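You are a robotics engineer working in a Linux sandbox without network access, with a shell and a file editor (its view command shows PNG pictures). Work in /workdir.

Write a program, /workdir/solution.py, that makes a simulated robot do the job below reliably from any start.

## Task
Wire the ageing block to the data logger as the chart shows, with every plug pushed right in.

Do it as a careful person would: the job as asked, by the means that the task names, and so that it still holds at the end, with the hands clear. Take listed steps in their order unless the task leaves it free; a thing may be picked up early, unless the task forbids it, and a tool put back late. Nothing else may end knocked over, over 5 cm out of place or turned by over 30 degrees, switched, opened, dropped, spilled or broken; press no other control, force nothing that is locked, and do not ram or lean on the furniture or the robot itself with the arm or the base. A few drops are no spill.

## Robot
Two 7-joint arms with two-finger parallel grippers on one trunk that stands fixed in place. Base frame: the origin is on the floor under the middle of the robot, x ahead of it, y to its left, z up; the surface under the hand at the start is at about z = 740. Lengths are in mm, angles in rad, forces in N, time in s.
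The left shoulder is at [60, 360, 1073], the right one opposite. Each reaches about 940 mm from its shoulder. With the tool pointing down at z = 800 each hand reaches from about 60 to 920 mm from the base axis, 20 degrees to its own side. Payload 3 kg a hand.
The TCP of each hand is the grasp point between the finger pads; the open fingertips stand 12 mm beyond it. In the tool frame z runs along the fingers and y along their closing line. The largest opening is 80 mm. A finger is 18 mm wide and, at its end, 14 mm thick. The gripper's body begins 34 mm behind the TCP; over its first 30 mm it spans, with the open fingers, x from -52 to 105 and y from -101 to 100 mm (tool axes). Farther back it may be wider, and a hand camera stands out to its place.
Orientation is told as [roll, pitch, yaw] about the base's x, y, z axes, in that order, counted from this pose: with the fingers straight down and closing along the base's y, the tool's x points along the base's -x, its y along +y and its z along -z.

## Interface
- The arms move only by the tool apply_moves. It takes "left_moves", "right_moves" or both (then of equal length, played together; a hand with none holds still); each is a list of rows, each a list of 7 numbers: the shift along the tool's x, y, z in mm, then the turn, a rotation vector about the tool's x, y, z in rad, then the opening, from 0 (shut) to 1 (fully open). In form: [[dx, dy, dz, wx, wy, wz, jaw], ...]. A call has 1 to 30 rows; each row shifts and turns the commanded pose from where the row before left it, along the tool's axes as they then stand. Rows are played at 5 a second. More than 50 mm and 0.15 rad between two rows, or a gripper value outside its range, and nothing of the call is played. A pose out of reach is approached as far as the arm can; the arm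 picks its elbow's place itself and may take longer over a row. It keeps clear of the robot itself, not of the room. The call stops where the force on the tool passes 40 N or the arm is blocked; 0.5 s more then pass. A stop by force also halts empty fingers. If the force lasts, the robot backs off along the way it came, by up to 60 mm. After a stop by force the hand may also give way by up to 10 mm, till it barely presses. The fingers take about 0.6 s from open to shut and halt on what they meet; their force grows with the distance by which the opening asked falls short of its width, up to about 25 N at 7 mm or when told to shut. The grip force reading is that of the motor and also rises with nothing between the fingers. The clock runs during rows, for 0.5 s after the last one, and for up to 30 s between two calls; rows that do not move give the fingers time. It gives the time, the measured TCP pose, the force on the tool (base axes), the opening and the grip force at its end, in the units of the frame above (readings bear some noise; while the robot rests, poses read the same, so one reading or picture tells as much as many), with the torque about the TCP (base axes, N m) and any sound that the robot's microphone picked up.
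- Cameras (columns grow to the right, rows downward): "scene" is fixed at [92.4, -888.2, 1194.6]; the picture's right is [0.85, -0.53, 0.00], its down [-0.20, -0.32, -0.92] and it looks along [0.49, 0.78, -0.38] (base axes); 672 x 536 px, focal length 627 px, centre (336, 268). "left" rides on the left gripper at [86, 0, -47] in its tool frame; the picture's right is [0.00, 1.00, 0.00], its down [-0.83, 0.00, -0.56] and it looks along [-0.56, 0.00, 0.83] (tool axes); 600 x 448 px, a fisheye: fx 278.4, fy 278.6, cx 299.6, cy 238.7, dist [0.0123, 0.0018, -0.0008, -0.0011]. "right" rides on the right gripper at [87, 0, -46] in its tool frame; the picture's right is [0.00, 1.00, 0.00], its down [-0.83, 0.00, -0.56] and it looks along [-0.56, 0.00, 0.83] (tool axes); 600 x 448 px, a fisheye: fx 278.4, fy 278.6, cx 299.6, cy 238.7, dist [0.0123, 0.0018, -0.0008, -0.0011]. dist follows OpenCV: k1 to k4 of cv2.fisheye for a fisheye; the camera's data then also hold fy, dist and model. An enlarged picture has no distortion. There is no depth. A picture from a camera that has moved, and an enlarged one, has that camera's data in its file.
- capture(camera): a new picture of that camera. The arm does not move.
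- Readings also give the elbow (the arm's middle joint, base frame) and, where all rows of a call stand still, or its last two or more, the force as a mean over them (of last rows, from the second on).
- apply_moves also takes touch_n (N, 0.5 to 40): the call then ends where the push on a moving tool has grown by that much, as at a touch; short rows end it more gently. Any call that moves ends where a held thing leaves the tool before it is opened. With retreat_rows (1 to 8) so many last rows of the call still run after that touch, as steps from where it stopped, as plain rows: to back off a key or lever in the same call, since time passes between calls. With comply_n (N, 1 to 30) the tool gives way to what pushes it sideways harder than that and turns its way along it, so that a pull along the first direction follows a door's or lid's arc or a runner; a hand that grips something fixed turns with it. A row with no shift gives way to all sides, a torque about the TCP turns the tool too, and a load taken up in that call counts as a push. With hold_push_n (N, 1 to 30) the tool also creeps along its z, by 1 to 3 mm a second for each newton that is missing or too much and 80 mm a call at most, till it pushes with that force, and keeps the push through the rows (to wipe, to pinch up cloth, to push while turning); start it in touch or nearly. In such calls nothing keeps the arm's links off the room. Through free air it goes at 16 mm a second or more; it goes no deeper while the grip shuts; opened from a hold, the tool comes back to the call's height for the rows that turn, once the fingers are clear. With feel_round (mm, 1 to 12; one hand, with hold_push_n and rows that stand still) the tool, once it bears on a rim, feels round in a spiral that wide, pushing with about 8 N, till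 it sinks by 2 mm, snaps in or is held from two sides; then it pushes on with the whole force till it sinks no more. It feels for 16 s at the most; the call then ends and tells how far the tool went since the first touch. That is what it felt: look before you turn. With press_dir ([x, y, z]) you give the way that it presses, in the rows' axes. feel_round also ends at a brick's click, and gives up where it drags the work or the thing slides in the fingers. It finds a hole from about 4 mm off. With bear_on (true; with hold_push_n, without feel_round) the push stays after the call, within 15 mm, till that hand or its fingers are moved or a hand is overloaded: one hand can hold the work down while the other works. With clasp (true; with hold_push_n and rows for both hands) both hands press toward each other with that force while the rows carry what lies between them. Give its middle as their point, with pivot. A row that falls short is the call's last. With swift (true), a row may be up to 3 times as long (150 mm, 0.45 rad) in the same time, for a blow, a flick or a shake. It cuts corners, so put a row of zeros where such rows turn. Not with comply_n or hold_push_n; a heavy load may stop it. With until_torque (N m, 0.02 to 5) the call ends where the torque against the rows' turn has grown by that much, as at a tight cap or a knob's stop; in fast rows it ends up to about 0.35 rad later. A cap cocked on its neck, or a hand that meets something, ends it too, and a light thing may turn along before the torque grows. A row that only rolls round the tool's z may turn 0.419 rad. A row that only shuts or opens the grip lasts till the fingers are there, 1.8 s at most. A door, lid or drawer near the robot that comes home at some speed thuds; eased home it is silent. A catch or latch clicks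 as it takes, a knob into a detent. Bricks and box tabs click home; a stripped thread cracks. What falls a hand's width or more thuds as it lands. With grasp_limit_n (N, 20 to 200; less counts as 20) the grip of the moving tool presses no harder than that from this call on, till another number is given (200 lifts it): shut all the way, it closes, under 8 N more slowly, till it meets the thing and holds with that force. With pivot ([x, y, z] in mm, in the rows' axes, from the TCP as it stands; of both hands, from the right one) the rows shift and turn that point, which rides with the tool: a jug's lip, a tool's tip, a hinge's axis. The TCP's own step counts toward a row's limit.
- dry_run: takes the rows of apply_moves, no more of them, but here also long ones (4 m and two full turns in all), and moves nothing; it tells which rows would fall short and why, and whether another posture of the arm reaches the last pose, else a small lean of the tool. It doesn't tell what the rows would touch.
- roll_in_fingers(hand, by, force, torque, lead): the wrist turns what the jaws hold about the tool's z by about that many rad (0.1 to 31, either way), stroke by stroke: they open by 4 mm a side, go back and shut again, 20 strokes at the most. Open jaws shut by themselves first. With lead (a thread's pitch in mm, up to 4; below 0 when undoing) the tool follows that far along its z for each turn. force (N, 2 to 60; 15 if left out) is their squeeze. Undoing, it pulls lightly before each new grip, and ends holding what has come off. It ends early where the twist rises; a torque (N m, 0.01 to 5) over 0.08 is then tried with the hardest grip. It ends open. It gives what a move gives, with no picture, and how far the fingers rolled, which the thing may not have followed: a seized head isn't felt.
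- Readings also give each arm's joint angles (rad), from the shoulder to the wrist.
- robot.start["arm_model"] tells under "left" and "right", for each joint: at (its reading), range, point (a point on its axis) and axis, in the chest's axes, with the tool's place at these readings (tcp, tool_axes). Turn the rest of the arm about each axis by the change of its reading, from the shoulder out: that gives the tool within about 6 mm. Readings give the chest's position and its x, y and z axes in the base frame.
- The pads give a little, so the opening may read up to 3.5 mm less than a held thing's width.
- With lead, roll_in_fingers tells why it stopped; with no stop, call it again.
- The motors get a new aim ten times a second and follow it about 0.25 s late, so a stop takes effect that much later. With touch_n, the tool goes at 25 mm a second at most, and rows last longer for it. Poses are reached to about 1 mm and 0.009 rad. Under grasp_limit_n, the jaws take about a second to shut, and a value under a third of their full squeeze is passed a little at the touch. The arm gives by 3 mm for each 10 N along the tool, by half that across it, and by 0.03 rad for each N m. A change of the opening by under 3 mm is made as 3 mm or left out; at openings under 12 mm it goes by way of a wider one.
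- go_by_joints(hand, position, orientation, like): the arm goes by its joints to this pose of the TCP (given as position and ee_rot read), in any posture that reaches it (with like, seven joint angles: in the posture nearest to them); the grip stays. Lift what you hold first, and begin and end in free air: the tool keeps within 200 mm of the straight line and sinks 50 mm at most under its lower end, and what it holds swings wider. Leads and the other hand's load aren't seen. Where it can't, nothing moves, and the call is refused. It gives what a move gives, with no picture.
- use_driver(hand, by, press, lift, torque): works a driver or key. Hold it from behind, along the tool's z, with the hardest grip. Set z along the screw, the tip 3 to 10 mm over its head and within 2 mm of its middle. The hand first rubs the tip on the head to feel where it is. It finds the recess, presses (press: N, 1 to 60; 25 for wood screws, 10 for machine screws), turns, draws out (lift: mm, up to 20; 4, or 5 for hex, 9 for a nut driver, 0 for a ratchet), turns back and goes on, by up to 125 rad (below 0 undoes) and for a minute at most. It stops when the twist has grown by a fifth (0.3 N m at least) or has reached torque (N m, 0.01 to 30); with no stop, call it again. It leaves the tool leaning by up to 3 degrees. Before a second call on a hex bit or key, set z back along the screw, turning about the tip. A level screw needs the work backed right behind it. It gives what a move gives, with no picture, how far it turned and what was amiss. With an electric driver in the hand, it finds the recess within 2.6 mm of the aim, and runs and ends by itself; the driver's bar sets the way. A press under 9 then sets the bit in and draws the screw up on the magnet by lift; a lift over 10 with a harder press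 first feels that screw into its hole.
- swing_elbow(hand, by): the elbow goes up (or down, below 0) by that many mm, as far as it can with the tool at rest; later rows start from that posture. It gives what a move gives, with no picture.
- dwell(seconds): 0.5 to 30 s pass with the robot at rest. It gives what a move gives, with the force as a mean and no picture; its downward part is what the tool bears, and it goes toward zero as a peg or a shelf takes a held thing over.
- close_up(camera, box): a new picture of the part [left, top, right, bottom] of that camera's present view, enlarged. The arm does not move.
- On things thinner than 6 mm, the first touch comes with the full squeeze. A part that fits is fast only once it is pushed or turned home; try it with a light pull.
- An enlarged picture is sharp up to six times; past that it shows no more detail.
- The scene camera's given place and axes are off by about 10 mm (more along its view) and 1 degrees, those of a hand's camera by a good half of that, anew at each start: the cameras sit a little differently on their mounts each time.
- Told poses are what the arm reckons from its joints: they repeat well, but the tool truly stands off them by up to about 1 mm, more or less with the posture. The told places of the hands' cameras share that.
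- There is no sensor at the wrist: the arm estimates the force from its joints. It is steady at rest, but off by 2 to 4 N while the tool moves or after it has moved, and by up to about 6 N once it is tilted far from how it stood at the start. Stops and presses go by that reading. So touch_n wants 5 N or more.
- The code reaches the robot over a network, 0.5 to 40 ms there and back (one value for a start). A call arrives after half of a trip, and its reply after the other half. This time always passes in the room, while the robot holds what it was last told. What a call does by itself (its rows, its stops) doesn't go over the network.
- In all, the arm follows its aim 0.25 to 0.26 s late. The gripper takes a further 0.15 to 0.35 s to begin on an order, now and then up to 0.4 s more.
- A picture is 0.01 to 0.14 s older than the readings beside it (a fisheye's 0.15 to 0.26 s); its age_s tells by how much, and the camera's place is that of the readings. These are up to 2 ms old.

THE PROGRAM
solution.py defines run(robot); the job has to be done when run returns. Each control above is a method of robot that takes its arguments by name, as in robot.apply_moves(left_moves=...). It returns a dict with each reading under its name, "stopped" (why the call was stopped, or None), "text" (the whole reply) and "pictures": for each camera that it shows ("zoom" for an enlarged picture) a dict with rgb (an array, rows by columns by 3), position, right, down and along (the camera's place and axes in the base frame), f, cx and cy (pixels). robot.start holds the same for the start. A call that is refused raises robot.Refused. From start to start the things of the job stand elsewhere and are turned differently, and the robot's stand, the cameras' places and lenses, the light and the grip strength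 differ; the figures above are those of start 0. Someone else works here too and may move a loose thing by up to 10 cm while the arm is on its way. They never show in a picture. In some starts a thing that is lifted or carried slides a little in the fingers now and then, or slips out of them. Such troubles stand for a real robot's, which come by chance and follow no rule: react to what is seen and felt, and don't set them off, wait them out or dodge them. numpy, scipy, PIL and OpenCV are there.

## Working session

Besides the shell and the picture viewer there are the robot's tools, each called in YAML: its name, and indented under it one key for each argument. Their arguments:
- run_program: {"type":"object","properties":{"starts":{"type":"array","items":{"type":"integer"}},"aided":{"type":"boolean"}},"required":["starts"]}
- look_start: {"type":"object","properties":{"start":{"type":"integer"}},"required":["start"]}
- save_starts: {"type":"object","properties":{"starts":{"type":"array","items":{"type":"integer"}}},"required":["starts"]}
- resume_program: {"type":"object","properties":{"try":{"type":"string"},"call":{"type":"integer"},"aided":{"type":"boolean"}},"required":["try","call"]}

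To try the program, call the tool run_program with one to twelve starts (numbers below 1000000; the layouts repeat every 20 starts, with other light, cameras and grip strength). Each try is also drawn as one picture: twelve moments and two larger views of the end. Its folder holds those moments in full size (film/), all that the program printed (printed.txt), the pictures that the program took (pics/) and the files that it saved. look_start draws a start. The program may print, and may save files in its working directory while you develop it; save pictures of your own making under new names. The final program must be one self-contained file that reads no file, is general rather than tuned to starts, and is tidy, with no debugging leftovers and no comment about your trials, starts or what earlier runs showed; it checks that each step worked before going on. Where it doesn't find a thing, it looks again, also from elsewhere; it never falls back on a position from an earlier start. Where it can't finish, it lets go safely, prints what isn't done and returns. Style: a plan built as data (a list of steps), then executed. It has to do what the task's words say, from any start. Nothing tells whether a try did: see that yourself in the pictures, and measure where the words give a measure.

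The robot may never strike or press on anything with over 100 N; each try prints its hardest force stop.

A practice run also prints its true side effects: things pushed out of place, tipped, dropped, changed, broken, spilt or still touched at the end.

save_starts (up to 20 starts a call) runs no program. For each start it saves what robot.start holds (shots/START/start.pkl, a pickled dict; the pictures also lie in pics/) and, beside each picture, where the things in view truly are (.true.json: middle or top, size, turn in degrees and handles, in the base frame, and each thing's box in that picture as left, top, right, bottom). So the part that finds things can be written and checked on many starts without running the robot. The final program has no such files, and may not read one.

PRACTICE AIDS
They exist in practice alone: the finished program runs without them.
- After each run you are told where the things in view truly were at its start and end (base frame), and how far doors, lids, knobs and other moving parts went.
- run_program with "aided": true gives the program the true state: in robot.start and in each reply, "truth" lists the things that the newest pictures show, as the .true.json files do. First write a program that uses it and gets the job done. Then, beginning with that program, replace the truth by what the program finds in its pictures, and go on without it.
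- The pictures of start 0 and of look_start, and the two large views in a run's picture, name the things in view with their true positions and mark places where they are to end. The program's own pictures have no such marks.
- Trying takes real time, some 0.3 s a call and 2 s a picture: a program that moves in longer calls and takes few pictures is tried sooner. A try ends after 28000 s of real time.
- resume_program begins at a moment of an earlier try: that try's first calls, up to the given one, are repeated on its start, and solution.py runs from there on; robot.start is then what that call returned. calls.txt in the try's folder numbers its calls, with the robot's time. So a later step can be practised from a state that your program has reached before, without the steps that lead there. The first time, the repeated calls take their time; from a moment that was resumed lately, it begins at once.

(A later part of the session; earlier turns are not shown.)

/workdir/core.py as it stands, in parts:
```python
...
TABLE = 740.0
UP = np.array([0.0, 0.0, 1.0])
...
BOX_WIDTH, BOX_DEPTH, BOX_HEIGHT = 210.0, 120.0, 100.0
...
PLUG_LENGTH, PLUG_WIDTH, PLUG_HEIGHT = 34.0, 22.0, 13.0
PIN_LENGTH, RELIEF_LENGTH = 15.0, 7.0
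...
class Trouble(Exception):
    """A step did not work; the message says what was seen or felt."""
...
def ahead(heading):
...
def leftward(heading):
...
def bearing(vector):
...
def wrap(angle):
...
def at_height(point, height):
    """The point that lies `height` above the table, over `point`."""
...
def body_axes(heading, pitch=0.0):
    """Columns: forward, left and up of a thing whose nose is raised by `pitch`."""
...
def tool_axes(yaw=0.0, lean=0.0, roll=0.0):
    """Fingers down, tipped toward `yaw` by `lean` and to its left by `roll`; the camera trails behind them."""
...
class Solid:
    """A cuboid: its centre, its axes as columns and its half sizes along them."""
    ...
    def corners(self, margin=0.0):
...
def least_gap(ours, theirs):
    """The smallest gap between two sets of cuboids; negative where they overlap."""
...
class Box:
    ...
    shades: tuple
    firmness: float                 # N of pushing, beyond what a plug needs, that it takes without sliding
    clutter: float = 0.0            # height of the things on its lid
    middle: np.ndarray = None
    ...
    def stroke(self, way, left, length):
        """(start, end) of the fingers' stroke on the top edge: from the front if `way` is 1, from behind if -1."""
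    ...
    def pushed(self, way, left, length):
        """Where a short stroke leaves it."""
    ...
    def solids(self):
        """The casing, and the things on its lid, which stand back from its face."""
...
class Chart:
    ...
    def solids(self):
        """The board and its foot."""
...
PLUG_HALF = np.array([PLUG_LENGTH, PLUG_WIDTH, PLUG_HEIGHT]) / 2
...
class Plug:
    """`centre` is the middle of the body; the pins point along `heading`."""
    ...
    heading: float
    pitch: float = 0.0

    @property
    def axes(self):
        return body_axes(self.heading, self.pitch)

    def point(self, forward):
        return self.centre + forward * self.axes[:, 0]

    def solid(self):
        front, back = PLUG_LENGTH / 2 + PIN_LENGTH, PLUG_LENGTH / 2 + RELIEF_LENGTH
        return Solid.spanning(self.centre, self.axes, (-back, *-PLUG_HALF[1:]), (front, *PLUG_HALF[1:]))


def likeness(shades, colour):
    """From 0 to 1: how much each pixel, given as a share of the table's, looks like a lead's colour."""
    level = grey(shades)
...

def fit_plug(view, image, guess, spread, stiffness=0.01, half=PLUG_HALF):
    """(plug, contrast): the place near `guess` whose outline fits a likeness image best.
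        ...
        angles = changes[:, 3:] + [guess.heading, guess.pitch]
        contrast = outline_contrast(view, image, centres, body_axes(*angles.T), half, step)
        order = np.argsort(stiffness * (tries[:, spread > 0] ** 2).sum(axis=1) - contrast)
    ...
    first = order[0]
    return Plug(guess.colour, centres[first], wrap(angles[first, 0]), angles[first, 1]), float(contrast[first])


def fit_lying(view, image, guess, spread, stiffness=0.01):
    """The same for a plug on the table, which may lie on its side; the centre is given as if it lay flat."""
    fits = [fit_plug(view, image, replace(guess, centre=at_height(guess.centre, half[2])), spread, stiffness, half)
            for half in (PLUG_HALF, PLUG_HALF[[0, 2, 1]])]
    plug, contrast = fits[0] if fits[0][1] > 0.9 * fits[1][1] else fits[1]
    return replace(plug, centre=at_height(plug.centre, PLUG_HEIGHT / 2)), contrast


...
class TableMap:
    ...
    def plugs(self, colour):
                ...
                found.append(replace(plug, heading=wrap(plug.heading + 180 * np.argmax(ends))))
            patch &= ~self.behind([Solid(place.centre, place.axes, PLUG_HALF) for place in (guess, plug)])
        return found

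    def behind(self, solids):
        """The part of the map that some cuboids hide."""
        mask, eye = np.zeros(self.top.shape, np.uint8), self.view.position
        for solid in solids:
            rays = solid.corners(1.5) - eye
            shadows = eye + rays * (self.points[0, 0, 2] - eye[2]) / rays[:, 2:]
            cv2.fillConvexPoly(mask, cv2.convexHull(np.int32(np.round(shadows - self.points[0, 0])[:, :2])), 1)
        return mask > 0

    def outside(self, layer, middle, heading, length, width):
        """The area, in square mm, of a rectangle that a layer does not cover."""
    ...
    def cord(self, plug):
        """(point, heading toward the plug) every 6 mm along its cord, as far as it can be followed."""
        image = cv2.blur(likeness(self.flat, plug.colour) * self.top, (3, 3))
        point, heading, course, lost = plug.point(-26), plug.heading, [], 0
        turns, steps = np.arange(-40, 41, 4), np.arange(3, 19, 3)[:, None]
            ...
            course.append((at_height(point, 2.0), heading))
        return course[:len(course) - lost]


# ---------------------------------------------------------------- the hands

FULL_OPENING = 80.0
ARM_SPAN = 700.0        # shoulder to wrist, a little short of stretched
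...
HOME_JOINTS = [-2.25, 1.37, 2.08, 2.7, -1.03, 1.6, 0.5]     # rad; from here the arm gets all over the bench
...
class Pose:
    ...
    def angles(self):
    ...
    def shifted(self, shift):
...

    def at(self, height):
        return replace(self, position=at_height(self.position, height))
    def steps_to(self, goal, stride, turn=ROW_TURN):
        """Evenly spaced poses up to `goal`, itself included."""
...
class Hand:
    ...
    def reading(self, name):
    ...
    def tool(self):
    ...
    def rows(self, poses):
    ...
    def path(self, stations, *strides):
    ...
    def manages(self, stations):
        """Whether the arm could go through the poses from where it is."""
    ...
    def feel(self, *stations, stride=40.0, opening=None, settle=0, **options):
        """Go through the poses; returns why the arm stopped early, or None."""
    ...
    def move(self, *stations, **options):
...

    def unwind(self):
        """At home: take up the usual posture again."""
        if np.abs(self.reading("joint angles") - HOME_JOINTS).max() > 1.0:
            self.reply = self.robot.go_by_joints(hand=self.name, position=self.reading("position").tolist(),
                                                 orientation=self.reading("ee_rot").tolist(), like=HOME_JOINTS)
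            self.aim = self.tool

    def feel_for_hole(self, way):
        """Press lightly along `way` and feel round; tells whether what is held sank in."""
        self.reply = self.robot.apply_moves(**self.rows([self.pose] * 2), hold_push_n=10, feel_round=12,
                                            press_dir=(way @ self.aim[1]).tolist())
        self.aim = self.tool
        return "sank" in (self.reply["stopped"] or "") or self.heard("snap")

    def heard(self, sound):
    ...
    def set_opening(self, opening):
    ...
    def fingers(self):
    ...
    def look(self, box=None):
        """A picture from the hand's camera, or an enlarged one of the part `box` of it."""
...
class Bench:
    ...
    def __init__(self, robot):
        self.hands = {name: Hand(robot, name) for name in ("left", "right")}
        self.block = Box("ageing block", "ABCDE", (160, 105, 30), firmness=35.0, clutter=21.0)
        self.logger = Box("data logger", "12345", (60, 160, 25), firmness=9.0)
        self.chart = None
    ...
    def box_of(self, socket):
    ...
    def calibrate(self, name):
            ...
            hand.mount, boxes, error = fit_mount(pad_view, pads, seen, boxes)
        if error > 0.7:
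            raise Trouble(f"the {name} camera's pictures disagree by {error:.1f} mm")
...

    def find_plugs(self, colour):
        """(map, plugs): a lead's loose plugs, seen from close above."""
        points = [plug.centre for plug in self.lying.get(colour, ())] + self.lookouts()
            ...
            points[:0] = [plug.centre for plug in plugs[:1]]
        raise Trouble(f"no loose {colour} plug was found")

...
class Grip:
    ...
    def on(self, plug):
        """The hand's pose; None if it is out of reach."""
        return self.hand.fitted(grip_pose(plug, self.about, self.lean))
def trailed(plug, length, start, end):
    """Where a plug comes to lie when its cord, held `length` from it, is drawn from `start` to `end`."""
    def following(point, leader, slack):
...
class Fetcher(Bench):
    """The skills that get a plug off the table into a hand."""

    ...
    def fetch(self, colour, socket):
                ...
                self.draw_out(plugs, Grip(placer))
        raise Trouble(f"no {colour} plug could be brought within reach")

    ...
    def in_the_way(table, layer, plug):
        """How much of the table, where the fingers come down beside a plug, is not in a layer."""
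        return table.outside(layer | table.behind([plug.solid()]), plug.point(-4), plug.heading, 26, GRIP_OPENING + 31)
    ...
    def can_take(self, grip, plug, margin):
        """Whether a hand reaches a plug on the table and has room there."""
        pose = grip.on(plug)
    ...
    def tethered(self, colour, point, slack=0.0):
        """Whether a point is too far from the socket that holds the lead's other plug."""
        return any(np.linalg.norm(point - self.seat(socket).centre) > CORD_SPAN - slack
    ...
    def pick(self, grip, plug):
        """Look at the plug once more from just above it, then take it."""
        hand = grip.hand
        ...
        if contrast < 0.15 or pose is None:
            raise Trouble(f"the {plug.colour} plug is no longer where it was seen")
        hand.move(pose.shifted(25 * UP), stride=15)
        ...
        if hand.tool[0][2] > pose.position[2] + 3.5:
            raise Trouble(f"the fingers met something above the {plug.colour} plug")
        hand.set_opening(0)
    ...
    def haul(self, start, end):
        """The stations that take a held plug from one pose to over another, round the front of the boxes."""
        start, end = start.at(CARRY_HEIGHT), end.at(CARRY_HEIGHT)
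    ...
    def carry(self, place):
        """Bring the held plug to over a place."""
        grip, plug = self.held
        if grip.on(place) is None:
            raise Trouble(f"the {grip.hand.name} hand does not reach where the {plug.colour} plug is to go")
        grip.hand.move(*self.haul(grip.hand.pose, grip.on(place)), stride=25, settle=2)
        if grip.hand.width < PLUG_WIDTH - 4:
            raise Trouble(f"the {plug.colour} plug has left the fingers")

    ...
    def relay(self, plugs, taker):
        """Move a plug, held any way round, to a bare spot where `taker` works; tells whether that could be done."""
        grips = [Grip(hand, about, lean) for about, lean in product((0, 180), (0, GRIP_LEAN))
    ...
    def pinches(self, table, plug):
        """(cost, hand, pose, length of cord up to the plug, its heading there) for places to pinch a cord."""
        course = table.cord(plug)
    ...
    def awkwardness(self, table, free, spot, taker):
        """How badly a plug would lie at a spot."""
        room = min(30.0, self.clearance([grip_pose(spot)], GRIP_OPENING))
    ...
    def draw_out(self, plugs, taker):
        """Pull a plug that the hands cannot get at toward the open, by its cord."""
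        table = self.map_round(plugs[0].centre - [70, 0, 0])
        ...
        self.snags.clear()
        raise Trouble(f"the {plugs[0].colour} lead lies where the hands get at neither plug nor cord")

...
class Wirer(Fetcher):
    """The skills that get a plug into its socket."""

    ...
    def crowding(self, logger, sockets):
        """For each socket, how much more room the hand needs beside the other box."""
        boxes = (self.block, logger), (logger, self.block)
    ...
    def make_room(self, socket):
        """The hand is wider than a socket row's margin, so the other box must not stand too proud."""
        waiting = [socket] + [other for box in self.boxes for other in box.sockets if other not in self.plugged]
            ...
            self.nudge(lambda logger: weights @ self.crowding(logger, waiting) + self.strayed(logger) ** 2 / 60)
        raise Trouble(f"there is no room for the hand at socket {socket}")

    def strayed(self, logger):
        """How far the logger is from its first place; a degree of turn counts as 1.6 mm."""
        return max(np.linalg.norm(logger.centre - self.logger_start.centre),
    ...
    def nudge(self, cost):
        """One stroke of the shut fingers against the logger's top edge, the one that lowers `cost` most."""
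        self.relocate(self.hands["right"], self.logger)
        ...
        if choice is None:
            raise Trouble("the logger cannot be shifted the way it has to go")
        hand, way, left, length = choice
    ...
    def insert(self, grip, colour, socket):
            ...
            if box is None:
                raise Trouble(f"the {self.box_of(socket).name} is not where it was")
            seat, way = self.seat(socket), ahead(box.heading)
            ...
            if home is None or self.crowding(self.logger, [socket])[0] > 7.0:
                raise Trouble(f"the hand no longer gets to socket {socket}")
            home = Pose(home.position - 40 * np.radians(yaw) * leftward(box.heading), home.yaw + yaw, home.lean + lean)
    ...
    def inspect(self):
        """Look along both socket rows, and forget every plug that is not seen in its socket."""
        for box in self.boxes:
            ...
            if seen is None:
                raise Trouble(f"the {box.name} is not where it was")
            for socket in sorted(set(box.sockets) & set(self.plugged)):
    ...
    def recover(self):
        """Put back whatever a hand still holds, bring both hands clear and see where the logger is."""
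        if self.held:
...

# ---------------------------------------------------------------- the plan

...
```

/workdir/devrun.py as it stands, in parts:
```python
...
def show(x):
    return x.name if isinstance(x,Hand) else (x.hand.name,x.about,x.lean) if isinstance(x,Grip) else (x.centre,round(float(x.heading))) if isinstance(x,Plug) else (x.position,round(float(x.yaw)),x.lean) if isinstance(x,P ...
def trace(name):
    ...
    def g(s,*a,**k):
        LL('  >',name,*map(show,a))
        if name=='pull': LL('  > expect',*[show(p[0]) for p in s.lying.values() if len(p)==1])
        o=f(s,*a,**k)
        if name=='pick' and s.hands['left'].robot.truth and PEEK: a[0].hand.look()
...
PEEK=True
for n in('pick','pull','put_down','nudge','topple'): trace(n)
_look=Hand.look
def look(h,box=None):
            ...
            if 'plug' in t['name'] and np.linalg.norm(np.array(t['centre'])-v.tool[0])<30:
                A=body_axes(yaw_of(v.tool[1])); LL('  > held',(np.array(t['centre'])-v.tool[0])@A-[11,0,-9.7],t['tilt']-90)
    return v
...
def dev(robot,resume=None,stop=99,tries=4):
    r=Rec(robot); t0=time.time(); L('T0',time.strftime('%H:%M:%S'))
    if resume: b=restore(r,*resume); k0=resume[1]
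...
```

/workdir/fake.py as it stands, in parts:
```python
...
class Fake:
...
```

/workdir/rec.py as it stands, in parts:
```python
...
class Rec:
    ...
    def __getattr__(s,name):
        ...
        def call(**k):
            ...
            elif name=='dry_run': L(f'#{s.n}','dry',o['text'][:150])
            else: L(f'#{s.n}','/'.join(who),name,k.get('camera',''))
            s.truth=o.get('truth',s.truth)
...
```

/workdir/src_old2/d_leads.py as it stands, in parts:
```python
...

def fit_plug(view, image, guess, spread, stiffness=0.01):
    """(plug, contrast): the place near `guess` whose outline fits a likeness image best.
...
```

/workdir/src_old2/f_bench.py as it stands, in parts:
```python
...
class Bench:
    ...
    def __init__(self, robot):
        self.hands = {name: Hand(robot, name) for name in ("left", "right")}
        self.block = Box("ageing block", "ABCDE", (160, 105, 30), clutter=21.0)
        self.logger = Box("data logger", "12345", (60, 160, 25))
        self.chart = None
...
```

```bash
cd /workdir; python - <<'E'
def sub(f,a,b):
    s=open(f).read(); assert s.count(a)==1,(f,a,s.count(a)); open(f,'w').write(s.replace(a,b))
f='src/d_leads.py'
sub(f,'''    pitch: float = 0.0

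    @property
    def axes(self):
        return body_axes(self.heading, self.pitch)
''','''    pitch: float = 0.0
    on_side: bool = False

    @property
    def axes(self):
        return body_axes(self.heading, self.pitch)

    @property
    def half(self):
        return PLUG_HALF[[0, 2, 1]] if self.on_side else PLUG_HALF

    def lying(self, on_side=False):
        """The plug at the same place on the table, flat or on its side."""
        plug = replace(self, on_side=on_side)
        return replace(plug, centre=at_height(self.centre, plug.half[2]))
''')
sub(f,"(-back, *-PLUG_HALF[1:]), (front, *PLUG_HALF[1:]))","(-back, *-self.half[1:]), (front, *self.half[1:]))")
sub(f,"def fit_plug(view, image, guess, spread, stiffness=0.01, half=PLUG_HALF):","def fit_plug(view, image, guess, spread, stiffness=0.01):")
sub(f,"body_axes(*angles.T), half, step)","body_axes(*angles.T), guess.half, step)")
sub(f,'''    return Plug(guess.colour, centres[first], wrap(angles[first, 0]), angles[first, 1]), float(contrast[first])
''','''    plug = replace(guess, centre=centres[first], heading=wrap(angles[first, 0]), pitch=angles[first, 1])
    return plug, float(contrast[first])
''')
sub(f,'''    """The same for a plug on the table, which may lie on its side; the centre is given as if it lay flat."""
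    fits = [fit_plug(view, image, replace(guess, centre=at_height(guess.centre, half[2])), spread, stiffness, half)
            for half in (PLUG_HALF, PLUG_HALF[[0, 2, 1]])]
    plug, contrast = fits[0] if fits[0][1] > 0.9 * fits[1][1] else fits[1]
    return replace(plug, centre=at_height(plug.centre, PLUG_HEIGHT / 2)), contrast
''','''    """The same for a plug on the table, which may lie flat or on its side."""
    flat, upright = (fit_plug(view, image, guess.lying(on_side), spread, stiffness) for on_side in (False, True))
    return flat if flat[1] > 0.9 * upright[1] else upright
''')
sub(f,"Solid(place.centre, place.axes, PLUG_HALF) for place","Solid(place.centre, place.axes, place.half) for place")
sub(f,'''    def behind(self, solids):
        """The part of the map that some cuboids hide."""
        mask, eye = np.zeros(self.top.shape, np.uint8), self.view.position
        for solid in solids:
            rays = solid.corners(1.5) - eye
            shadows = eye + rays * (self.points[0, 0, 2] - eye[2]) / rays[:, 2:]
            cv2.fillConvexPoly(mask, cv2.convexHull(np.int32(np.round(shadows - self.points[0, 0])[:, :2])), 1)
        return mask > 0
''','''    def shadows(self, points):
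        """Where points above the table appear on the map."""
        eye = self.view.position
        return eye + (points - eye) * (self.points[0, 0, 2] - eye[2]) / (points - eye)[..., 2:]

    def behind(self, solids):
        """The part of the map that some cuboids hide."""
        mask = np.zeros(self.top.shape, np.uint8)
        for solid in solids:
            pixels = np.round(self.shadows(solid.corners(1.5)) - self.points[0, 0])[:, :2]
            cv2.fillConvexPoly(mask, cv2.convexHull(np.int32(pixels)), 1)
        return mask > 0
''')
sub(f,"point, heading, course, lost = plug.point(-26), plug.heading, [], 0","point, heading, course, lost = self.shadows(plug.point(-26)), plug.heading, [], 0")
sub(f,'''        return course[:len(course) - lost]
''','''        return course[:len(course) - lost]

    def under(self, course):
        """The part of the map that a cord hides."""
        return self.behind([Solid(point, body_axes(heading), np.array([5, 2.5, 2])) for point, heading in course])
''')
f='src/e_hand.py'
sub(f,'''    def unwind(self):
        """At home: take up the usual posture again."""
        if np.abs(self.reading("joint angles") - HOME_JOINTS).max() > 1.0:
            self.reply = self.robot.go_by_joints(hand=self.name, position=self.reading("position").tolist(),
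                                                 orientation=self.reading("ee_rot").tolist(), like=HOME_JOINTS)
            self.aim = self.tool
''','''    def change_posture(self, joints, shift=np.zeros(3)):
        try:
            self.reply = self.robot.go_by_joints(hand=self.name, position=(self.reading("position") + shift).tolist(),
                                                 orientation=self.reading("ee_rot").tolist(), like=list(joints))
            self.aim = self.tool
        except self.robot.Refused as refusal:
            print(f"the {self.name} arm keeps its posture: {refusal}")

    def unwind(self):
        """At home: take up the usual posture again."""
        if np.abs(self.reading("joint angles") - HOME_JOINTS).max() > 1.0:
            self.change_posture(HOME_JOINTS)

    def unlock(self):
        """Bend the elbow again if it has gone straight; rows cannot do that."""
        joints, inward = self.reading("joint angles"), ahead(bearing(self.shoulder - self.tool[0]))
        if joints[3] < 0.55:
            self.change_posture([*joints[:3].tolist(), 1.0, *joints[4:].tolist()], 35 * inward + 15 * UP)
''')
sub(f,'''        """Press lightly along `way` and feel round; tells whether what is held sank in."""
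        self.reply = self.robot.apply_moves(**self.rows([self.pose] * 2), hold_push_n=10, feel_round=12,
                                            press_dir=(way @ self.aim[1]).tolist())
        self.aim = self.tool
        return "sank" in (self.reply["stopped"] or "") or self.heard("snap")
''','''        """Press lightly along `way` and feel round till what is held sinks in."""
        self.reply = self.robot.apply_moves(**self.rows([self.pose] * 2), hold_push_n=10, feel_round=12,
                                            press_dir=(way @ self.aim[1]).tolist())
        self.aim = self.tool

    def bear_down(self, force):
        """Press on what the fingers touch, and keep pressing while the other hand works."""
        self.reply = self.robot.apply_moves(**self.rows([self.pose] * 8), hold_push_n=force, bear_on=True,
                                            press_dir=(-UP @ self.aim[1]).tolist())
        self.aim = self.tool
''')
f='src/f_bench.py'
sub(f,"(160, 105, 30), firmness=35.0, clutter=21.0)","(160, 105, 30), clutter=21.0)")
sub(f,"(60, 160, 25), firmness=9.0)","(60, 160, 25))")
sub(f,"if error > 0.7:","if error > 0.8:")
sub(f,'''    def find_plugs(self, colour):
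        """(map, plugs): a lead's loose plugs, seen from close above."""''','''    def find_plugs(self, colour):
        """(map, plugs): a lead's loose plugs, seen from close above; there may be none."""''')
sub(f,'''        raise Trouble(f"no loose {colour} plug was found")''','''        return None, []
''')
f='src/b_boxes.py'
sub(f,"    firmness: float                 # N of pushing, beyond what a plug needs, that it takes without sliding\n","")
E
cat > src/g_fetch.py <<'E'

# ---------------------------------------------------------------- getting hold of a plug

GRIP_HEIGHT = 16.2      # of the TCP over the face that a plug lies on
GRIP_OPENING, PINCH_OPENING, PASS_OPENING = 29.0, 16.0, 44.0
HOVER = 85.0
PULL_HEIGHT = 26.0      # pinching fingers pass over loose plugs
CARRY_HEIGHT = 125.0    # a held plug passes over the logger
CORD_SPAN = 400.0       # how far a plug may be taken from the other one's socket


@dataclass
class Grip:
    """A way to hold a plug from above.  The default one, on a flat plug, is the one for plugging in."""
    hand: Hand
    about: float = 0.0      # the hand's yaw from the plug's heading
    lean: float = 20.0
    forward: float = -7.0   # the TCP from the middle of the plug's body

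    def pose(self, plug, roll=0.0):
        up = -tool_axes(plug.heading, 0.0, roll)[:, 2]
        position = plug.centre + self.forward * ahead(plug.heading) + (GRIP_HEIGHT - plug.half[2]) * up
        return Pose(position, plug.heading + self.about, self.lean, -roll if self.about else roll)

    def on(self, plug):
        """The hand's pose; None if it is out of reach."""
        return self.hand.fitted(self.pose(plug))


def nose_grips(hand):
    """Grips on the broad faces of a plug's front, which leave its sides free for the other hand."""
    return [Grip(hand, 180.0, 20.0, 16.0), Grip(hand, 0.0, -20.0, 16.0)]


def carrying_grips(hand):
    return [Grip(hand, 0.0, 0.0, 0.0), Grip(hand), Grip(hand, 180.0, 0.0, 0.0), Grip(hand, 180.0, 20.0, 7.0)]


def holds_plug(hand, on_side=False):
    """Whether the shut fingers stand as far apart as a plug is broad."""
    return abs(hand.width + 0.7 - (PLUG_HEIGHT if on_side else PLUG_WIDTH)) < 1.4


def trailed(plug, length, start, end):
    """Where a plug comes to lie when its cord, held `length` from it, is drawn from `start` to `end`."""
    def following(point, leader, slack):
        way = at_height(point, 0) - at_height(leader, 0)
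        return point - way * max(0.0, 1.0 - slack / (np.linalg.norm(way) + 1e-9))

    back = PLUG_LENGTH / 2 + RELIEF_LENGTH
    centre, tail = plug.centre, plug.point(-back)
    for point in np.linspace(start, end, 12):
        tail = following(tail, point, length - back)
        centre = following(centre, tail, back)
    return Plug(plug.colour, centre, bearing(centre - tail)).lying()


class Fetcher(Bench):
    """The skills that get a plug off the table into a hand."""

    def __init__(self, robot):
        super().__init__(robot)
        self.held = None        # (grip, the plug as it was picked up) while a hand holds one
        self.snags = []         # places on the table where a grip has failed
        self.felt = None        # a plug that the fingers found to lie otherwise than it looked
        self.goes = 0           # how often the present plug has been gone for

    def fetch(self, colour, socket, placers):
        """Get a plug of this colour into the first of `placers` that can take it to the socket."""
        seat = self.seat(socket, gap=-8)
        placers = [Grip(hand) for hand in placers if Grip(hand).on(seat)]
        if not placers:
            raise Trouble(f"neither hand reaches socket {socket}")
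        for _ in range(6):
            table, plugs = self.find_plugs(colour)
            if not plugs:
                self.reel_in(colour)
                continue
            plugs = sorted(map(self.as_felt, plugs), key=lambda plug: self.rank(plug, seat))
            allowed, self.goes = 16 + 25 * self.goes, self.goes + 1
            plugs_free = [plug for plug in plugs if not self.snagged(plug.centre)]
            for placer, plug in product(placers, plugs_free):
                for grip in nose_grips(self.other(placer.hand)) if plug.on_side else [placer]:
                    if (self.in_the_way(table, table.low, grip, plug) < 12
                            and self.in_the_way(table, table.empty, grip, plug) < allowed and self.can_take(grip, plug, 4.0)
                            and self.can_bring(grip, plug, self.meeting(plug) if plug.on_side else seat)):
                        self.pick(grip, plug)
                        if plug.on_side:
                            self.hand_over(placer)
                        return
            if not self.relay(table, plugs_free, placers[0]):
                self.draw_out(plugs, placers[0])
        raise Trouble(f"no {colour} plug could be brought within reach")

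    @staticmethod
    def rank(plug, seat):
        return np.linalg.norm(plug.centre - seat.centre)

    def as_felt(self, plug):
        known = self.felt and np.linalg.norm((plug.centre - self.felt.centre)[:2]) < 12
        return plug.lying(self.felt.on_side) if known else plug

    @staticmethod
    def in_the_way(table, layer, grip, plug):
        """How much of the table, where the fingers come down beside a plug, is not in a layer."""
        pose = grip.pose(plug)
        return table.outside(layer | table.behind([plug.solid()]), pose.position + 9 * pose.axes[:, 2],
                             plug.heading, 26, GRIP_OPENING + 31)

    def snagged(self, point):
        return any(np.linalg.norm((point - snag)[:2]) < 8 for snag in self.snags)

    def can_take(self, grip, plug, margin):
        """Whether a hand reaches a plug on the table and has room there."""
        pose = grip.on(plug)
        return bool(pose and grip.hand.fitted(pose.at(CARRY_HEIGHT))
                    and self.clearance([pose, pose.shifted(40 * UP)], GRIP_OPENING) > margin)

    def can_bring(self, grip, plug, place):
        start, end = grip.on(plug), grip.on(place)
        return bool(end) and self.manages(grip.hand, start.shifted(HOVER * UP), start, *self.haul(start, end), end)

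    def tethered(self, colour, point, slack=0.0):
        """Whether a point is too far from the socket that holds the lead's other plug."""
        return any(np.linalg.norm(point - self.seat(socket).centre) > CORD_SPAN - slack
                   for socket, held in self.plugged.items() if held == colour)

    def pick(self, grip, plug):
        """Look at the plug once more from just above it, then take it."""
        hand = grip.hand
        view = self.look_from(hand, grip.on(plug).shifted(HOVER * UP), opening=GRIP_OPENING)
        seen, contrast = fit_plug(view, likeness(view.rgb / hand.shade, plug.colour), plug, (3, 3, 0, 5, 0))
        pose = grip.on(seen)
        self.snags.append(plug.centre)
        if contrast < 0.15 or pose is None:
            raise Trouble(f"the {plug.colour} plug is no longer where it was seen")
        hand.move(pose.shifted(25 * UP), stride=15)
        hand.feel(pose, stride=5, touch_n=7, settle=1)
        if hand.tool[0][2] > pose.position[2] + 3.5:
            raise Trouble(f"the fingers met something above the {plug.colour} plug")
        hand.set_opening(0)
        if not holds_plug(hand, plug.on_side):
            width = hand.width
            if holds_plug(hand, not plug.on_side) and not self.felt:
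                self.felt = seen.lying(not plug.on_side)
                self.snags.pop()
            hand.set_opening(max(GRIP_OPENING, width + 4))
            raise Trouble(f"the fingers shut to {width:.0f} mm, not as on the {plug.colour} plug that was seen")
        self.snags.pop()
        self.held, self.felt = (grip, seen), None
        self.lying[plug.colour] = [other for other in self.lying[plug.colour]
                                   if np.linalg.norm(other.centre - plug.centre) > 15]

    def haul(self, start, end):
        """The stations that take a held plug from one pose to over another, round the front of the boxes."""
        start, end = start.at(CARRY_HEIGHT), end.at(CARRY_HEIGHT)
        lane = min(box.middle[0] for box in self.boxes) - 130
        back, over = (pose.shifted([min(0.0, lane - pose.position[0]), 0, 0]) for pose in (start, end))
        for route in ([start, end], [start, back, end]):
            poses = [pose for here, there in zip(route, route[1:]) for pose in here.steps_to(there, 20)]
            if self.clearance([pose.shifted(25 * (ahead(pose.yaw) - UP)) for pose in poses], PLUG_WIDTH) > 5:
                return route
        return [start, back, over, end]

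    def carry(self, place):
        """Bring the held plug to over a place."""
        grip, plug = self.held
        if grip.on(place) is None:
            raise Trouble(f"the {grip.hand.name} hand does not reach where the {plug.colour} plug is to go")
        grip.hand.move(*self.haul(grip.hand.pose, grip.on(place)), stride=25, settle=2)
        if grip.hand.width < PLUG_HEIGHT - 3:
            raise Trouble(f"the {plug.colour} plug has left the fingers")

    @staticmethod
    def lay_down(hand, pose):
        hand.feel(pose.shifted(25 * UP), stride=15)
        hand.feel(pose, stride=5, touch_n=7)
        hand.set_opening(hand.width + 9)
        hand.move(hand.pose.shifted(50 * UP), stride=20)

    def put_down(self, spot):
        grip, plug = self.held
        spot = spot.lying(plug.on_side)
        self.lying[spot.colour].insert(0, spot)
        self.carry(spot)
        self.held = None
        self.lay_down(grip.hand, grip.on(spot).shifted(UP))

    def relay(self, table, plugs, taker):
        """Move a plug, held any way round, to a bare spot where `taker` works; tells whether that could be done."""
        grips = [grip for pair in zip(*map(carrying_grips, (taker.hand, self.other(taker.hand)))) for grip in pair]
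        holds = [(grip, plug) for grip, plug in product(grips, plugs)
                 if self.can_take(grip, plug, 4.0) and self.in_the_way(table, table.low, grip, plug) < 12]
        table = holds and self.map_round(self.forecourt)
        if not table:
            return False
        spots = [Plug(plugs[0].colour, self.forecourt + [forward, left, 0], heading).lying()
                 for forward, left, heading in product(range(-90, 91, 18), range(-340, 341, 20), (-30, 0, 30))]
        spots.sort(key=lambda spot: 4 * table.outside(table.bare, spot.centre, spot.heading, 64, 68)
                   + table.outside(table.bare, spot.centre, spot.heading, 110, 100)
                   + 4 * abs(spot.heading) + np.linalg.norm(spot.centre - plugs[0].centre))
        spots = list(islice((spot for spot in spots if not self.tethered(spot.colour, spot.centre)
                             and self.can_take(taker, spot, 20.0)), 150))
        for grip, plug in holds:
            turners = nose_grips(self.other(taker.hand)) if plug.on_side else [taker]
            for spot in islice((spot for spot in spots if self.can_take(grip, spot, 10.0)
                                and any(self.can_take(turner, spot, 10.0) for turner in turners)), 3):
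                if self.can_bring(grip, plug, spot) and (grip.hand is taker.hand or self.can_bring(taker, spot, spot)):
                    self.pick(grip, plug)
                    self.put_down(spot)
                    return True
        return False

    # ------------------------------------------------------------ from hand to hand

    def meeting(self, plug):
        """The place in the air where both hands take hold of a plug."""
        return replace(plug, centre=at_height(self.forecourt - [MEET_BACK, 0, 0], MEET_HEIGHT), heading=0.0)

    def at_meeting(self, grip, plug):
        """A hand's pose there.  Each is rolled to its own side, so that the two stand at right angles."""
        return replace(grip.pose(self.meeting(plug), -45.0 * grip.hand.side), yaw=-grip.about * grip.hand.side)

    def join(self, taker):
        """Bring the held plug to the meeting place, where the other hand takes hold of it too."""
        giver, plug = self.held
        self.carry(self.meeting(plug))
        giver.hand.move(giver.on(self.meeting(plug)), self.at_meeting(giver, plug), stride=25)
        pose = self.at_meeting(taker, replace(plug, on_side=not plug.on_side))
        taker.hand.move(pose.backed(130), pose.backed(35), opening=PASS_OPENING)
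        stopped = taker.hand.feel(pose, stride=5, touch_n=9, settle=1)
        if not stopped:
            taker.hand.set_opening(0)
        if stopped or not holds_plug(taker.hand, not plug.on_side):
            self.part(taker.hand)
            raise Trouble(f"the {taker.hand.name} hand did not get hold of the {plug.colour} plug in the other one")

    def part(self, leaver):
        """One hand lets go at the meeting place and leaves; the other one rights itself."""
        leaver.set_opening(PASS_OPENING)
        leaver.move(leaver.pose.backed(130), stride=20)
        leaver.move(leaver.home)
        leaver.unwind()
        keeper = self.other(leaver)
        keeper.move(replace(keeper.pose, roll=0.0))

    def hand_over(self, taker):
        """A plug that lay on its side is flat in the hand that takes it from the side."""
        giver, plug = self.held
        self.join(taker)
        self.held = taker, self.meeting(plug).lying()
        self.part(giver.hand)

    def level(self):
        """The other hand squares the plug by its broad faces while the fingers take a new hold."""
        hand = self.held[0].hand
        self.join(nose_grips(self.other(hand))[NOSE])
        hand.set_opening(GRIP_OPENING)
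        hand.set_opening(0)
        self.part(self.other(hand))

    # ------------------------------------------------------------ by the cord

    def pinches(self, table, course):
        """(cost, hand, pose, length of cord up to the plug, its heading there) for places to pinch a cord."""
        free = table.bare | table.under(course)
        for index in range(3, len(course), 2):
            (point, heading), length = course[index], 32 + 6 * index
            for hand in self.hands.values() if not self.snagged(point) else ():
                for skew, about, lean in product((0, -25, 25, -45, 45), (0, 180), (0, 20)):
                    pose = hand.fitted(Pose(at_height(point, 13.5 + lean / 10), heading + skew + about, lean))
                    if pose and self.clearance([pose, pose.shifted(40 * UP)], PINCH_OPENING) > 5:
                        litter = table.outside(free, point, pose.yaw, 24, PINCH_OPENING + 30)
                        yield abs(skew) + 2 * litter, hand, pose, length, heading
                        break

    def awkwardness(self, table, free, spot, taker):
        """How badly a plug would lie at a spot."""
        room = min(30.0, self.clearance([taker.pose(spot)], GRIP_OPENING))
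        reach = 0 if taker.on(spot) else 40 if Grip(self.other(taker.hand)).on(spot) else 100
        return (5 * (30 - room) + reach + table.outside(free, spot.centre, spot.heading, 60, 70) / 6
                + table.outside(table.top, spot.centre - [50, 0, 0], 0, 100, 100) / 15)

    def can_pull_to(self, hand, end):
        fitted = hand.fitted(end)
        return fitted and abs(fitted.yaw - end.yaw) < 1 and end.position[0] > 260 and self.clearance([end], 0) > 4

    def pulls(self, table, plug, taker):
        """(cost, hand, stations, spot): for the best few pinches, the straight pulls that do most good."""
        course = table.cord(plug)[:50]
        free = table.bare | table.behind([plug.solid()]) | table.under(course[:40])
        pinches = [(cost + 0.3 * length, hand, pose, length, heading)
                   for cost, hand, pose, length, heading in self.pinches(table, course)]
        for cost, hand, pinch, length, heading in sorted(pinches, key=lambda pinch: pinch[0])[:6]:
            rated = []
            for turn in range(-150, 181, 30):
                for distance in range(40, 281, 30):
                    end = pinch.at(PULL_HEIGHT).shifted(-distance * ahead(heading + turn))
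                    if not self.can_pull_to(hand, end) or self.tethered(plug.colour, end.position, length - 40):
                        break
                    spot = trailed(plug, length, pinch.position, end.position)
                    if np.linalg.norm(spot.centre - plug.centre) > 25:
                        rated.append((cost + 0.4 * (distance + abs(turn)) + self.awkwardness(table, free, spot, taker),
                                      hand, [pinch, pinch.at(PULL_HEIGHT), end], spot))
            yield from sorted(rated, key=lambda pull: pull[0])[:2]

    def draw_out(self, plugs, taker):
        """Pull a plug that the hands cannot get at toward the open, by its cord."""
        table = self.map_round(plugs[0].centre - [70, 0, 0])
        pulls = [pull for plug in plugs if table for pull in self.pulls(table, plug, taker)]
        for _, hand, stations, spot in sorted(pulls, key=lambda pull: pull[0]):
            if self.pull(hand, *stations):
                self.lying[spot.colour] = [spot]
                return
        self.snags.clear()
        raise Trouble(f"the {plugs[0].colour} lead lies where the hands get at neither plug nor cord")

    def reel_in(self, colour):
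        """Follow a lead from its socket to where it goes out of sight, and draw that part toward the boxes."""
        seats = [self.seat(socket, colour) for socket, held in self.plugged.items() if held == colour]
        table = seats and self.map_round(seats[0].centre - [140, 0, 0])
        course = table.cord(seats[0]) if table else []
        pulls = []
        for cost, hand, pinch, length, _ in self.pinches(table, course) if course else ():
            for forward, left in product(range(-20, 61, 20), range(-400, 401, 25)):
                end = replace(pinch, position=at_height(self.forecourt + [forward, left, 0], 60))
                gain = (end.position - pinch.position)[0] + 0.3 * abs((end.position - pinch.position)[1])
                if length > 6 * len(course) - 90 and gain > 50 and np.linalg.norm(end.position - seats[0].centre) < length - 25:
                    pulls.append((cost / 4 - gain, hand, pinch, end))
        for _, hand, pinch, end in sorted(pulls, key=lambda pull: pull[0])[:60]:
            if self.can_pull_to(hand, end.at(17)) and self.pull(hand, pinch, pinch.at(60).shifted([20, 0, 0]), end):
                return
        raise Trouble(f"no loose {colour} plug was found")

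    def pull(self, hand, pinch, *stations):
        """Pinch a cord and take it through some stations; tells whether the arm could do that."""
        if not self.manages(hand, pinch.shifted(HOVER * UP), pinch, *stations):
            return False
        self.snags.append(pinch.position)
        self.travel(hand, pinch.shifted(HOVER * UP), opening=PINCH_OPENING)
        hand.move(pinch.shifted(20 * UP), stride=12)
        hand.feel(pinch, stride=5, touch_n=7)
        hand.set_opening(0)
        if hand.width > 1.0:
            hand.feel(*stations, stride=15)
        self.lay_down(hand, hand.pose.at(17))
        return True
MEET_BACK, MEET_HEIGHT, NOSE = 20.0, 190.0, 0
E
cat > src/h_wiring.py <<'E'


# ---------------------------------------------------------------- plugging in

RELEASE_OPENING = 27.0
HOLD_FORCE = 28.0

# A plug jams when it is over 2 degrees askew, and its cord tends to tip it nose up in the fingers.
# It is offered with each of these changes of lean, and squared up by the other hand at each None.
LEANS = [1.0, None, 1.0, -2.0, None, 1.0]


class Wirer(Fetcher):
    """The skills that get a plug into its socket."""

    def connect(self, colour, socket):
        if self.plugged.get(socket) != colour:
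            self.make_room(socket)
            near = self.hand_for(self.seat(socket).centre) if socket in self.block.sockets else self.hands[
                "left" if self.logger.sockets.index(socket) < 3 else "right"]
            self.fetch(colour, socket, [near, self.other(near)])
            self.insert(socket)
            self.goes, self.snags = 0, []

    def crowding(self, logger, sockets):
        """For each socket, how much more room the hand needs beside the other box."""
        boxes, grip = ((self.block, logger), (logger, self.block)), Grip(self.hands["left"])
        return np.array([max(0.0, 8.0 - least_gap(grip.pose(box.seat(socket)).solids(0)[:1], other.solids()[:1]))
                         for socket in sockets for box, other in boxes if socket in box.sockets])

    def make_room(self, socket):
        """The hand is wider than a socket row's margin, so the other box must not stand too proud."""
        waiting = [socket] + [other for box in self.boxes for other in box.sockets if other not in self.plugged]
        weights = np.r_[10.0, np.full(len(waiting) - 1, 0.5)]
        for _ in range(10):
            if self.crowding(self.logger, [socket])[0] < 3.0:
                return
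            self.nudge(lambda logger: weights @ self.crowding(logger, waiting) + self.strayed(logger) ** 2 / 60)
        raise Trouble(f"there is no room for the hand at socket {socket}")

    def strayed(self, logger):
        """How far the logger is from its first place; a degree of turn counts as 1.6 mm."""
        return max(np.linalg.norm(logger.centre - self.logger_start.centre),
                   1.6 * abs(logger.heading - self.logger_start.heading))

    def restore_logger(self):
        for _ in range(6):
            if self.strayed(self.logger) < 38:
                return
            self.nudge(self.strayed)
        raise Trouble("the logger is not back in its place")

    def nudge(self, cost):
        """One stroke of the shut fingers against the logger's top edge, the one that lowers `cost` most."""
        self.relocate(self.hands["right"], self.logger)
        others = [solid for thing in (self.block, self.chart) for solid in thing.solids()]
        best, choice = cost(self.logger), None
        for way, left in product((1, -1), range(-80, 81, 20)):
            logger, (start, end) = self.logger, self.logger.stroke(way, left, 24)
            hand = next((hand for hand in (self.hands["right"], self.hands["left"])
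                         if hand.fitted(start.at(SAFE_HEIGHT)) and hand.fitted(end)), None)
            if hand is None or self.clearance(start.at(SAFE_HEIGHT).steps_to(start, 20), 0) < 3:
                continue
            room = min(4.0, least_gap(logger.solids(), others))
            for length in range(4, 130, 4):
                logger = logger.pushed(way, left, 4)
                if least_gap(logger.solids(), others) < room:
                    break
                if cost(logger) + 0.05 * length < best:
                    best, choice = cost(logger) + 0.05 * length, (hand, way, left, length)
        if choice is None:
            raise Trouble("the logger cannot be shifted the way it has to go")
        hand, way, left, length = choice
        start, end = self.logger.stroke(way, left, min(length, 36))
        if not hand.fitted(end):
            start, end = self.logger.stroke(way, left, 24)
        self.travel(hand, start.at(SAFE_HEIGHT), opening=0)
        hand.move(start, stride=10, touch_n=12)
        hand.feel(end, stride=4)
        hand.unlock()
        hand.move(start, start.at(SAFE_HEIGHT), stride=20)
        self.relocate(hand, self.logger)

    def holds(self, hand, socket):
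        """Routes to poses in which a hand's open fingers bear on the logger's lid beside the other hand, best first."""
        logger, placer = self.logger, self.other(hand)
        forward, left = ahead(logger.heading), leftward(logger.heading)
        line = (logger.socket(socket) - logger.middle) @ left
        taken = placer.solids(Grip(placer).pose(logger.seat(socket, gap=5)), PLUG_WIDTH)
        obstacles = self.obstacles()
        choices = product(range(-80, 81, 20), (-48, -40, -30, -15, 0, 15, 30), (0, -25, 25), range(0, 360, 15))
        for side, lean, depth, yaw in sorted(choices, key=lambda hold: abs(hold[0] - line) + 1.5 * abs(hold[1]) + abs(hold[2]) / 5):
            tips = 47 * np.abs(leftward(yaw))
            pose = hand.fitted(Pose(at_height(logger.centre + depth * forward + side * left, BOX_HEIGHT + 14),
                                    logger.heading + yaw, lean))
            if pose is None or abs(depth) + tips[0] > 48 or abs(side) + tips[1] > 93:
                continue
            over = pose.shifted(35 * UP)
            route = [over.shifted(hand.side * 220 * left + 30 * UP), over, pose]
            if (hand.fitted(over) and least_gap(hand.solids(pose, FULL_OPENING), taken) > HAND_GAP
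                    and least_gap(pose.solids(FULL_OPENING)[:4], obstacles) > 5
                    and all(least_gap(hand.solids(step, FULL_OPENING), taken) > HAND_GAP
                            and least_gap(step.solids(FULL_OPENING), obstacles) > 5 for step in hand.path(route[:2], 40, 30))):
                yield route

    def hold_logger(self, hand, socket):
        """Press the logger down with one hand; returns that hand's way back, or None if it has no room."""
        for aside, over, pose in islice(self.holds(hand, socket), 12):
            if hand.manages([aside, over, pose]):
                hand.move(aside, over, pose.shifted(10 * UP), opening=FULL_OPENING)
                hand.feel(pose.shifted(-6 * UP), stride=3, touch_n=8)
                hand.bear_down(HOLD_FORCE)
                return [over, aside, hand.home]
        return None

    def insert(self, socket):
        _, plug = self.held
        for lean in LEANS:
            if lean is None:
                self.level()
            elif self.offer(socket, lean):
                return
        raise Trouble(f"the {plug.colour} plug did not snap into socket {socket}")

    def offer(self, socket, lean):
        """One go at pushing the held plug home; tells whether it was heard to snap in."""
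        grip, plug = self.held
        hand, helper = grip.hand, self.other(grip.hand)
        self.carry(self.seat(socket, gap=60))
        box = self.note_boxes(hand.look(), self.box_of(socket))
        if box is None:
            raise Trouble(f"the {self.box_of(socket).name} is not where it was")
        home, way = grip.on(self.seat(socket)), ahead(box.heading)
        if home is None or self.crowding(self.logger, [socket])[0] > 7.0:
            raise Trouble(f"the hand no longer gets to socket {socket}")
        home = replace(home, lean=home.lean + lean)
        gate = home.shifted(-38 * way)
        hand.move(gate.at(CARRY_HEIGHT), gate.shifted(15 * UP), gate, gate.shifted(16 * way), stride=10, settle=1)
        way_back = socket in self.logger.sockets and self.hold_logger(helper, socket)
        hand.feel_for_hole(way)
        gap = (home.position - hand.tool[0]) @ way
        entered = gap < 8 or gap < PIN_LENGTH and "sank" in (hand.reply["stopped"] or "")
        snapped = entered and self.push_home(hand, way, firm=bool(way_back) or socket in self.block.sockets)
        if snapped:
            self.plugged[socket], self.held = plug.colour, None
            self.let_go(hand, way)
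        else:
            hand.move(hand.pose.shifted(-30 * way), stride=5)
        if way_back:
            helper.move(*way_back)
            helper.unwind()
        return snapped

    @staticmethod
    def push_home(hand, way, firm):
        """One push from where the pins have entered, and more of them if the box stands firm."""
        start = hand.pose
        for depth in (10, 13, 16) if firm else (11,):
            if hand.heard("snap") or hand.feel(start.shifted(depth * way), stride=6 if firm else 20, settle=1):
                break
        return hand.heard("snap")

    @staticmethod
    def let_go(hand, way):
        hand.move(replace(hand.pose, position=hand.tool[0] + 0.5 * way), settle=1)
        hand.set_opening(RELEASE_OPENING)
        hand.move(hand.pose.shifted(40 * UP - 8 * way), stride=12)

    def inspect(self):
        """Look along both socket rows, and forget every plug that is not seen in its socket."""
        for box in self.boxes:
            hand = self.hand_for(box.middle)
            pose = Pose(at_height(box.middle - 70 * ahead(box.heading), 160), box.heading, 15)
            view = self.look_from(hand, pose, opening=FULL_OPENING)
            seen = self.note_boxes(view, box)
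            if seen is None:
                raise Trouble(f"the {box.name} is not where it was")
            for socket in sorted(set(box.sockets) & set(self.plugged)):
                seat = seen.seat(socket, self.plugged[socket])
                plug, contrast = fit_plug(view, likeness(view.rgb / hand.shade, seat.colour),
                                          seen.seat(socket, seat.colour, 3), (5, 0.5, 0.2, 1, 1))
                L("   seated", socket, seat.colour, (seat.centre - plug.centre) @ seat.axes[:, 0], contrast)

    def recover(self):
        """Put back whatever a hand still holds, bring both hands clear and see where the logger is."""
        holder = self.held and self.held[0].hand
        if holder and holder.width < PLUG_HEIGHT - 3:
            self.held = holder = None
        for hand in self.hands.values():
            hand.unlock()
            if hand is not holder:
                hand.feel(hand.pose.at(max(SAFE_HEIGHT, hand.pose.position[2] - TABLE)), stride=15)
                self.park(hand)
        if holder:
            holder.feel(holder.pose.shifted(-20 * ahead(holder.pose.yaw)), stride=10)
            self.put_down(self.held[1])
        if self.logger_start:
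            self.relocate(self.hands["right"], self.logger)

    def withdraw(self):
        for hand in self.hands.values():
            self.park(hand)
HAND_GAP = 15.0
E
python - <<'E'
s=open('/workdir/src/g_wiring.py').read()
open('/workdir/src/i_plan.py','w').write('\n\n'+s[s.index('# ---------------------------------------------------------------- the plan'):])
import os; os.remove('/workdir/src/g_wiring.py')
f='/workdir/src/e_hand.py'; s=open(f).read()
s=s.replace('''    def at(self, height):''','''    def backed(self, distance):
        return self.shifted(-distance * self.axes[:, 2])

    def at(self, height):''')
open(f,'w').write(s)
E
python -c "import dv" && python -m pyflakes core.py 2>/dev/null | head
```

```text
(no output)
```

```bash
cd /workdir; python - <<'E'
s=open('devrun.py').read()
s=s.replace("for n in('pick','pull','put_down','nudge','topple'): trace(n)","for n in('pick','pull','put_down','nudge','level','hand_over','reel_in','offer'): trace(n)")
s=s.replace("(x.centre,round(float(x.heading))) if","(x.centre,round(float(x.heading)),'SIDE'*x.on_side) if")
s=s.replace("A=body_axes(yaw_of(v.tool[1]));","A=body_axes(h.pose.yaw);")
s=s.replace("x if isinstance(x,str) else ''","x if isinstance(x,(str,float)) else ''")
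s=s.replace("        if name=='pull': LL('  > expect',*[show(p[0]) for p in s.lying.values() if len(p)==1])\n","")
s+='''
def begin(robot):
    r=Rec(robot); L('T0',time.strftime('%H:%M:%S')); b=Wirer(r)
    for s in SURVEY[:3]: assert attempt(b,s)
    return r,b
def startno(): return int(os.getcwd().split('start')[-1])
'''
open('devrun.py','w').write(s)
s=open('rec.py').read()
s=s.replace("            else: L(f'#{s.n}','/'.join(who),name,k.get('camera',''))","            elif name=='go_by_joints': L(f'#{s.n}','/'.join(who),name,o[k['hand']+'_position'],o[k['hand']+'_joint angles'])\n            else: L(f'#{s.n}','/'.join(who),name,k.get('camera',''))")
open('rec.py','w').write(s)
E
cat > e1.py <<'E'
from devrun import *
def trial(b,socket,var):
    grip,plug=b.held; hand=grip.hand
    b.carry(b.seat(socket,gap=60)); old=b.logger
    box=b.note_boxes(hand.look(),b.logger)
    home,way=grip.on(b.seat(socket)),ahead(box.heading)
    if home is None or b.crowding(b.logger,[socket])[0]>7: raise Trouble('no room')
    home=replace(home,lean=home.lean+1); gate=home.shifted(-38*way)
    hand.move(gate.at(CARRY_HEIGHT),gate.shifted(15*UP),gate,gate.shifted(16*way),stride=10,settle=1)
    back=var=='H' and b.hold_logger(b.other(hand),socket)
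    if back: LL('  holder',b.other(hand).reading('force'),b.other(hand).reply['text'][-200:])
    hand.feel_for_hole(way); g0=(home.position-hand.tool[0])@way; st=hand.pose
    if g0<13 and not hand.heard('snap'):
        if var=='A':
            for d in range(4,11,2):
                if hand.heard('snap') or hand.feel(st.shifted(d*way),stride=2.5,settle=1): break
        if var=='B': hand.feel(st.shifted(11*way),stride=20,settle=1)
        if var=='C':
            hand.feel(st.shifted(-4*way),stride=20); hand.feel(st.shifted(11*way),stride=30,settle=1)
        if var=='D': hand.feel(st.shifted(11*way+1.3*hand.side*leftward(box.heading)),stride=20,settle=1)
        if var=='H': b.push_home(hand,way,bool(back))
    ok=hand.heard('snap'); F=hand.reading('force')
    LL('RESULT',socket,var,'held' if back else '',ok,'gap',g0,'end',(home.position-hand.tool[0])@way,'F',F,'logger',box.centre[:2],box.heading,'holderF',b.other(hand).reading('force'))
    hand.feel(hand.pose.shifted(-32*way),stride=8)
    if back: b.other(hand).move(*back); b.other(hand).unwind()
def pushes(robot,colour,socket,name):
    r,b=begin(robot); b.lying={}; b.survey_leads(); b.make_room(socket)
    b.fetch(colour,socket,[b.hands[name]])
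    try:
        for var in 'BCDAHBCDH': trial(b,socket,var)
    except Trouble as t: P(t)
def handover(robot,nose):
    r,b=begin(robot); b.lying={}; b.survey_leads(); core.NOSE=nose
    l,rt=b.hands['left'],b.hands['right']
    try:
        b.fetch('green','C',[l]); checkpoint(b,r,0)
        b.level(); l.look(); rt.robot.capture(camera='scene')
        # hand it to the right hand and lay it on its side
        g=nose_grips(rt)[nose]; b.join(g); r.capture(camera='scene'); l.look(); rt.look()
        b.held=g,b.meeting(b.held[1]).lying(True); b.part(l)
        b.put_down(Plug('green',b.forecourt-[20,0,0],0.0)); checkpoint(b,r,1)
        b.rank=lambda p,s:-p.on_side
        attempt(b,('connect','green','C'),2)
    except Trouble as t: P(t); r.capture(camera='scene')
def run(robot):
    n=startno()
    if n in(10,1): handover(robot,0)
    elif n in(16,12): handover(robot,1)
    elif n in(5,0,13,3): pushes(robot,'red','5','right')
    else: pushes(robot,'green','1','left')
    L('END',time.strftime('%H:%M:%S'))
E
cat > solution.py <<'E'
import sys; sys.path.insert(0,'/workdir')
import e1
def run(robot): e1.run(robot)
E
python -c "import dv, e1"; rm -f log.txt
```

```text
(no output)
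```

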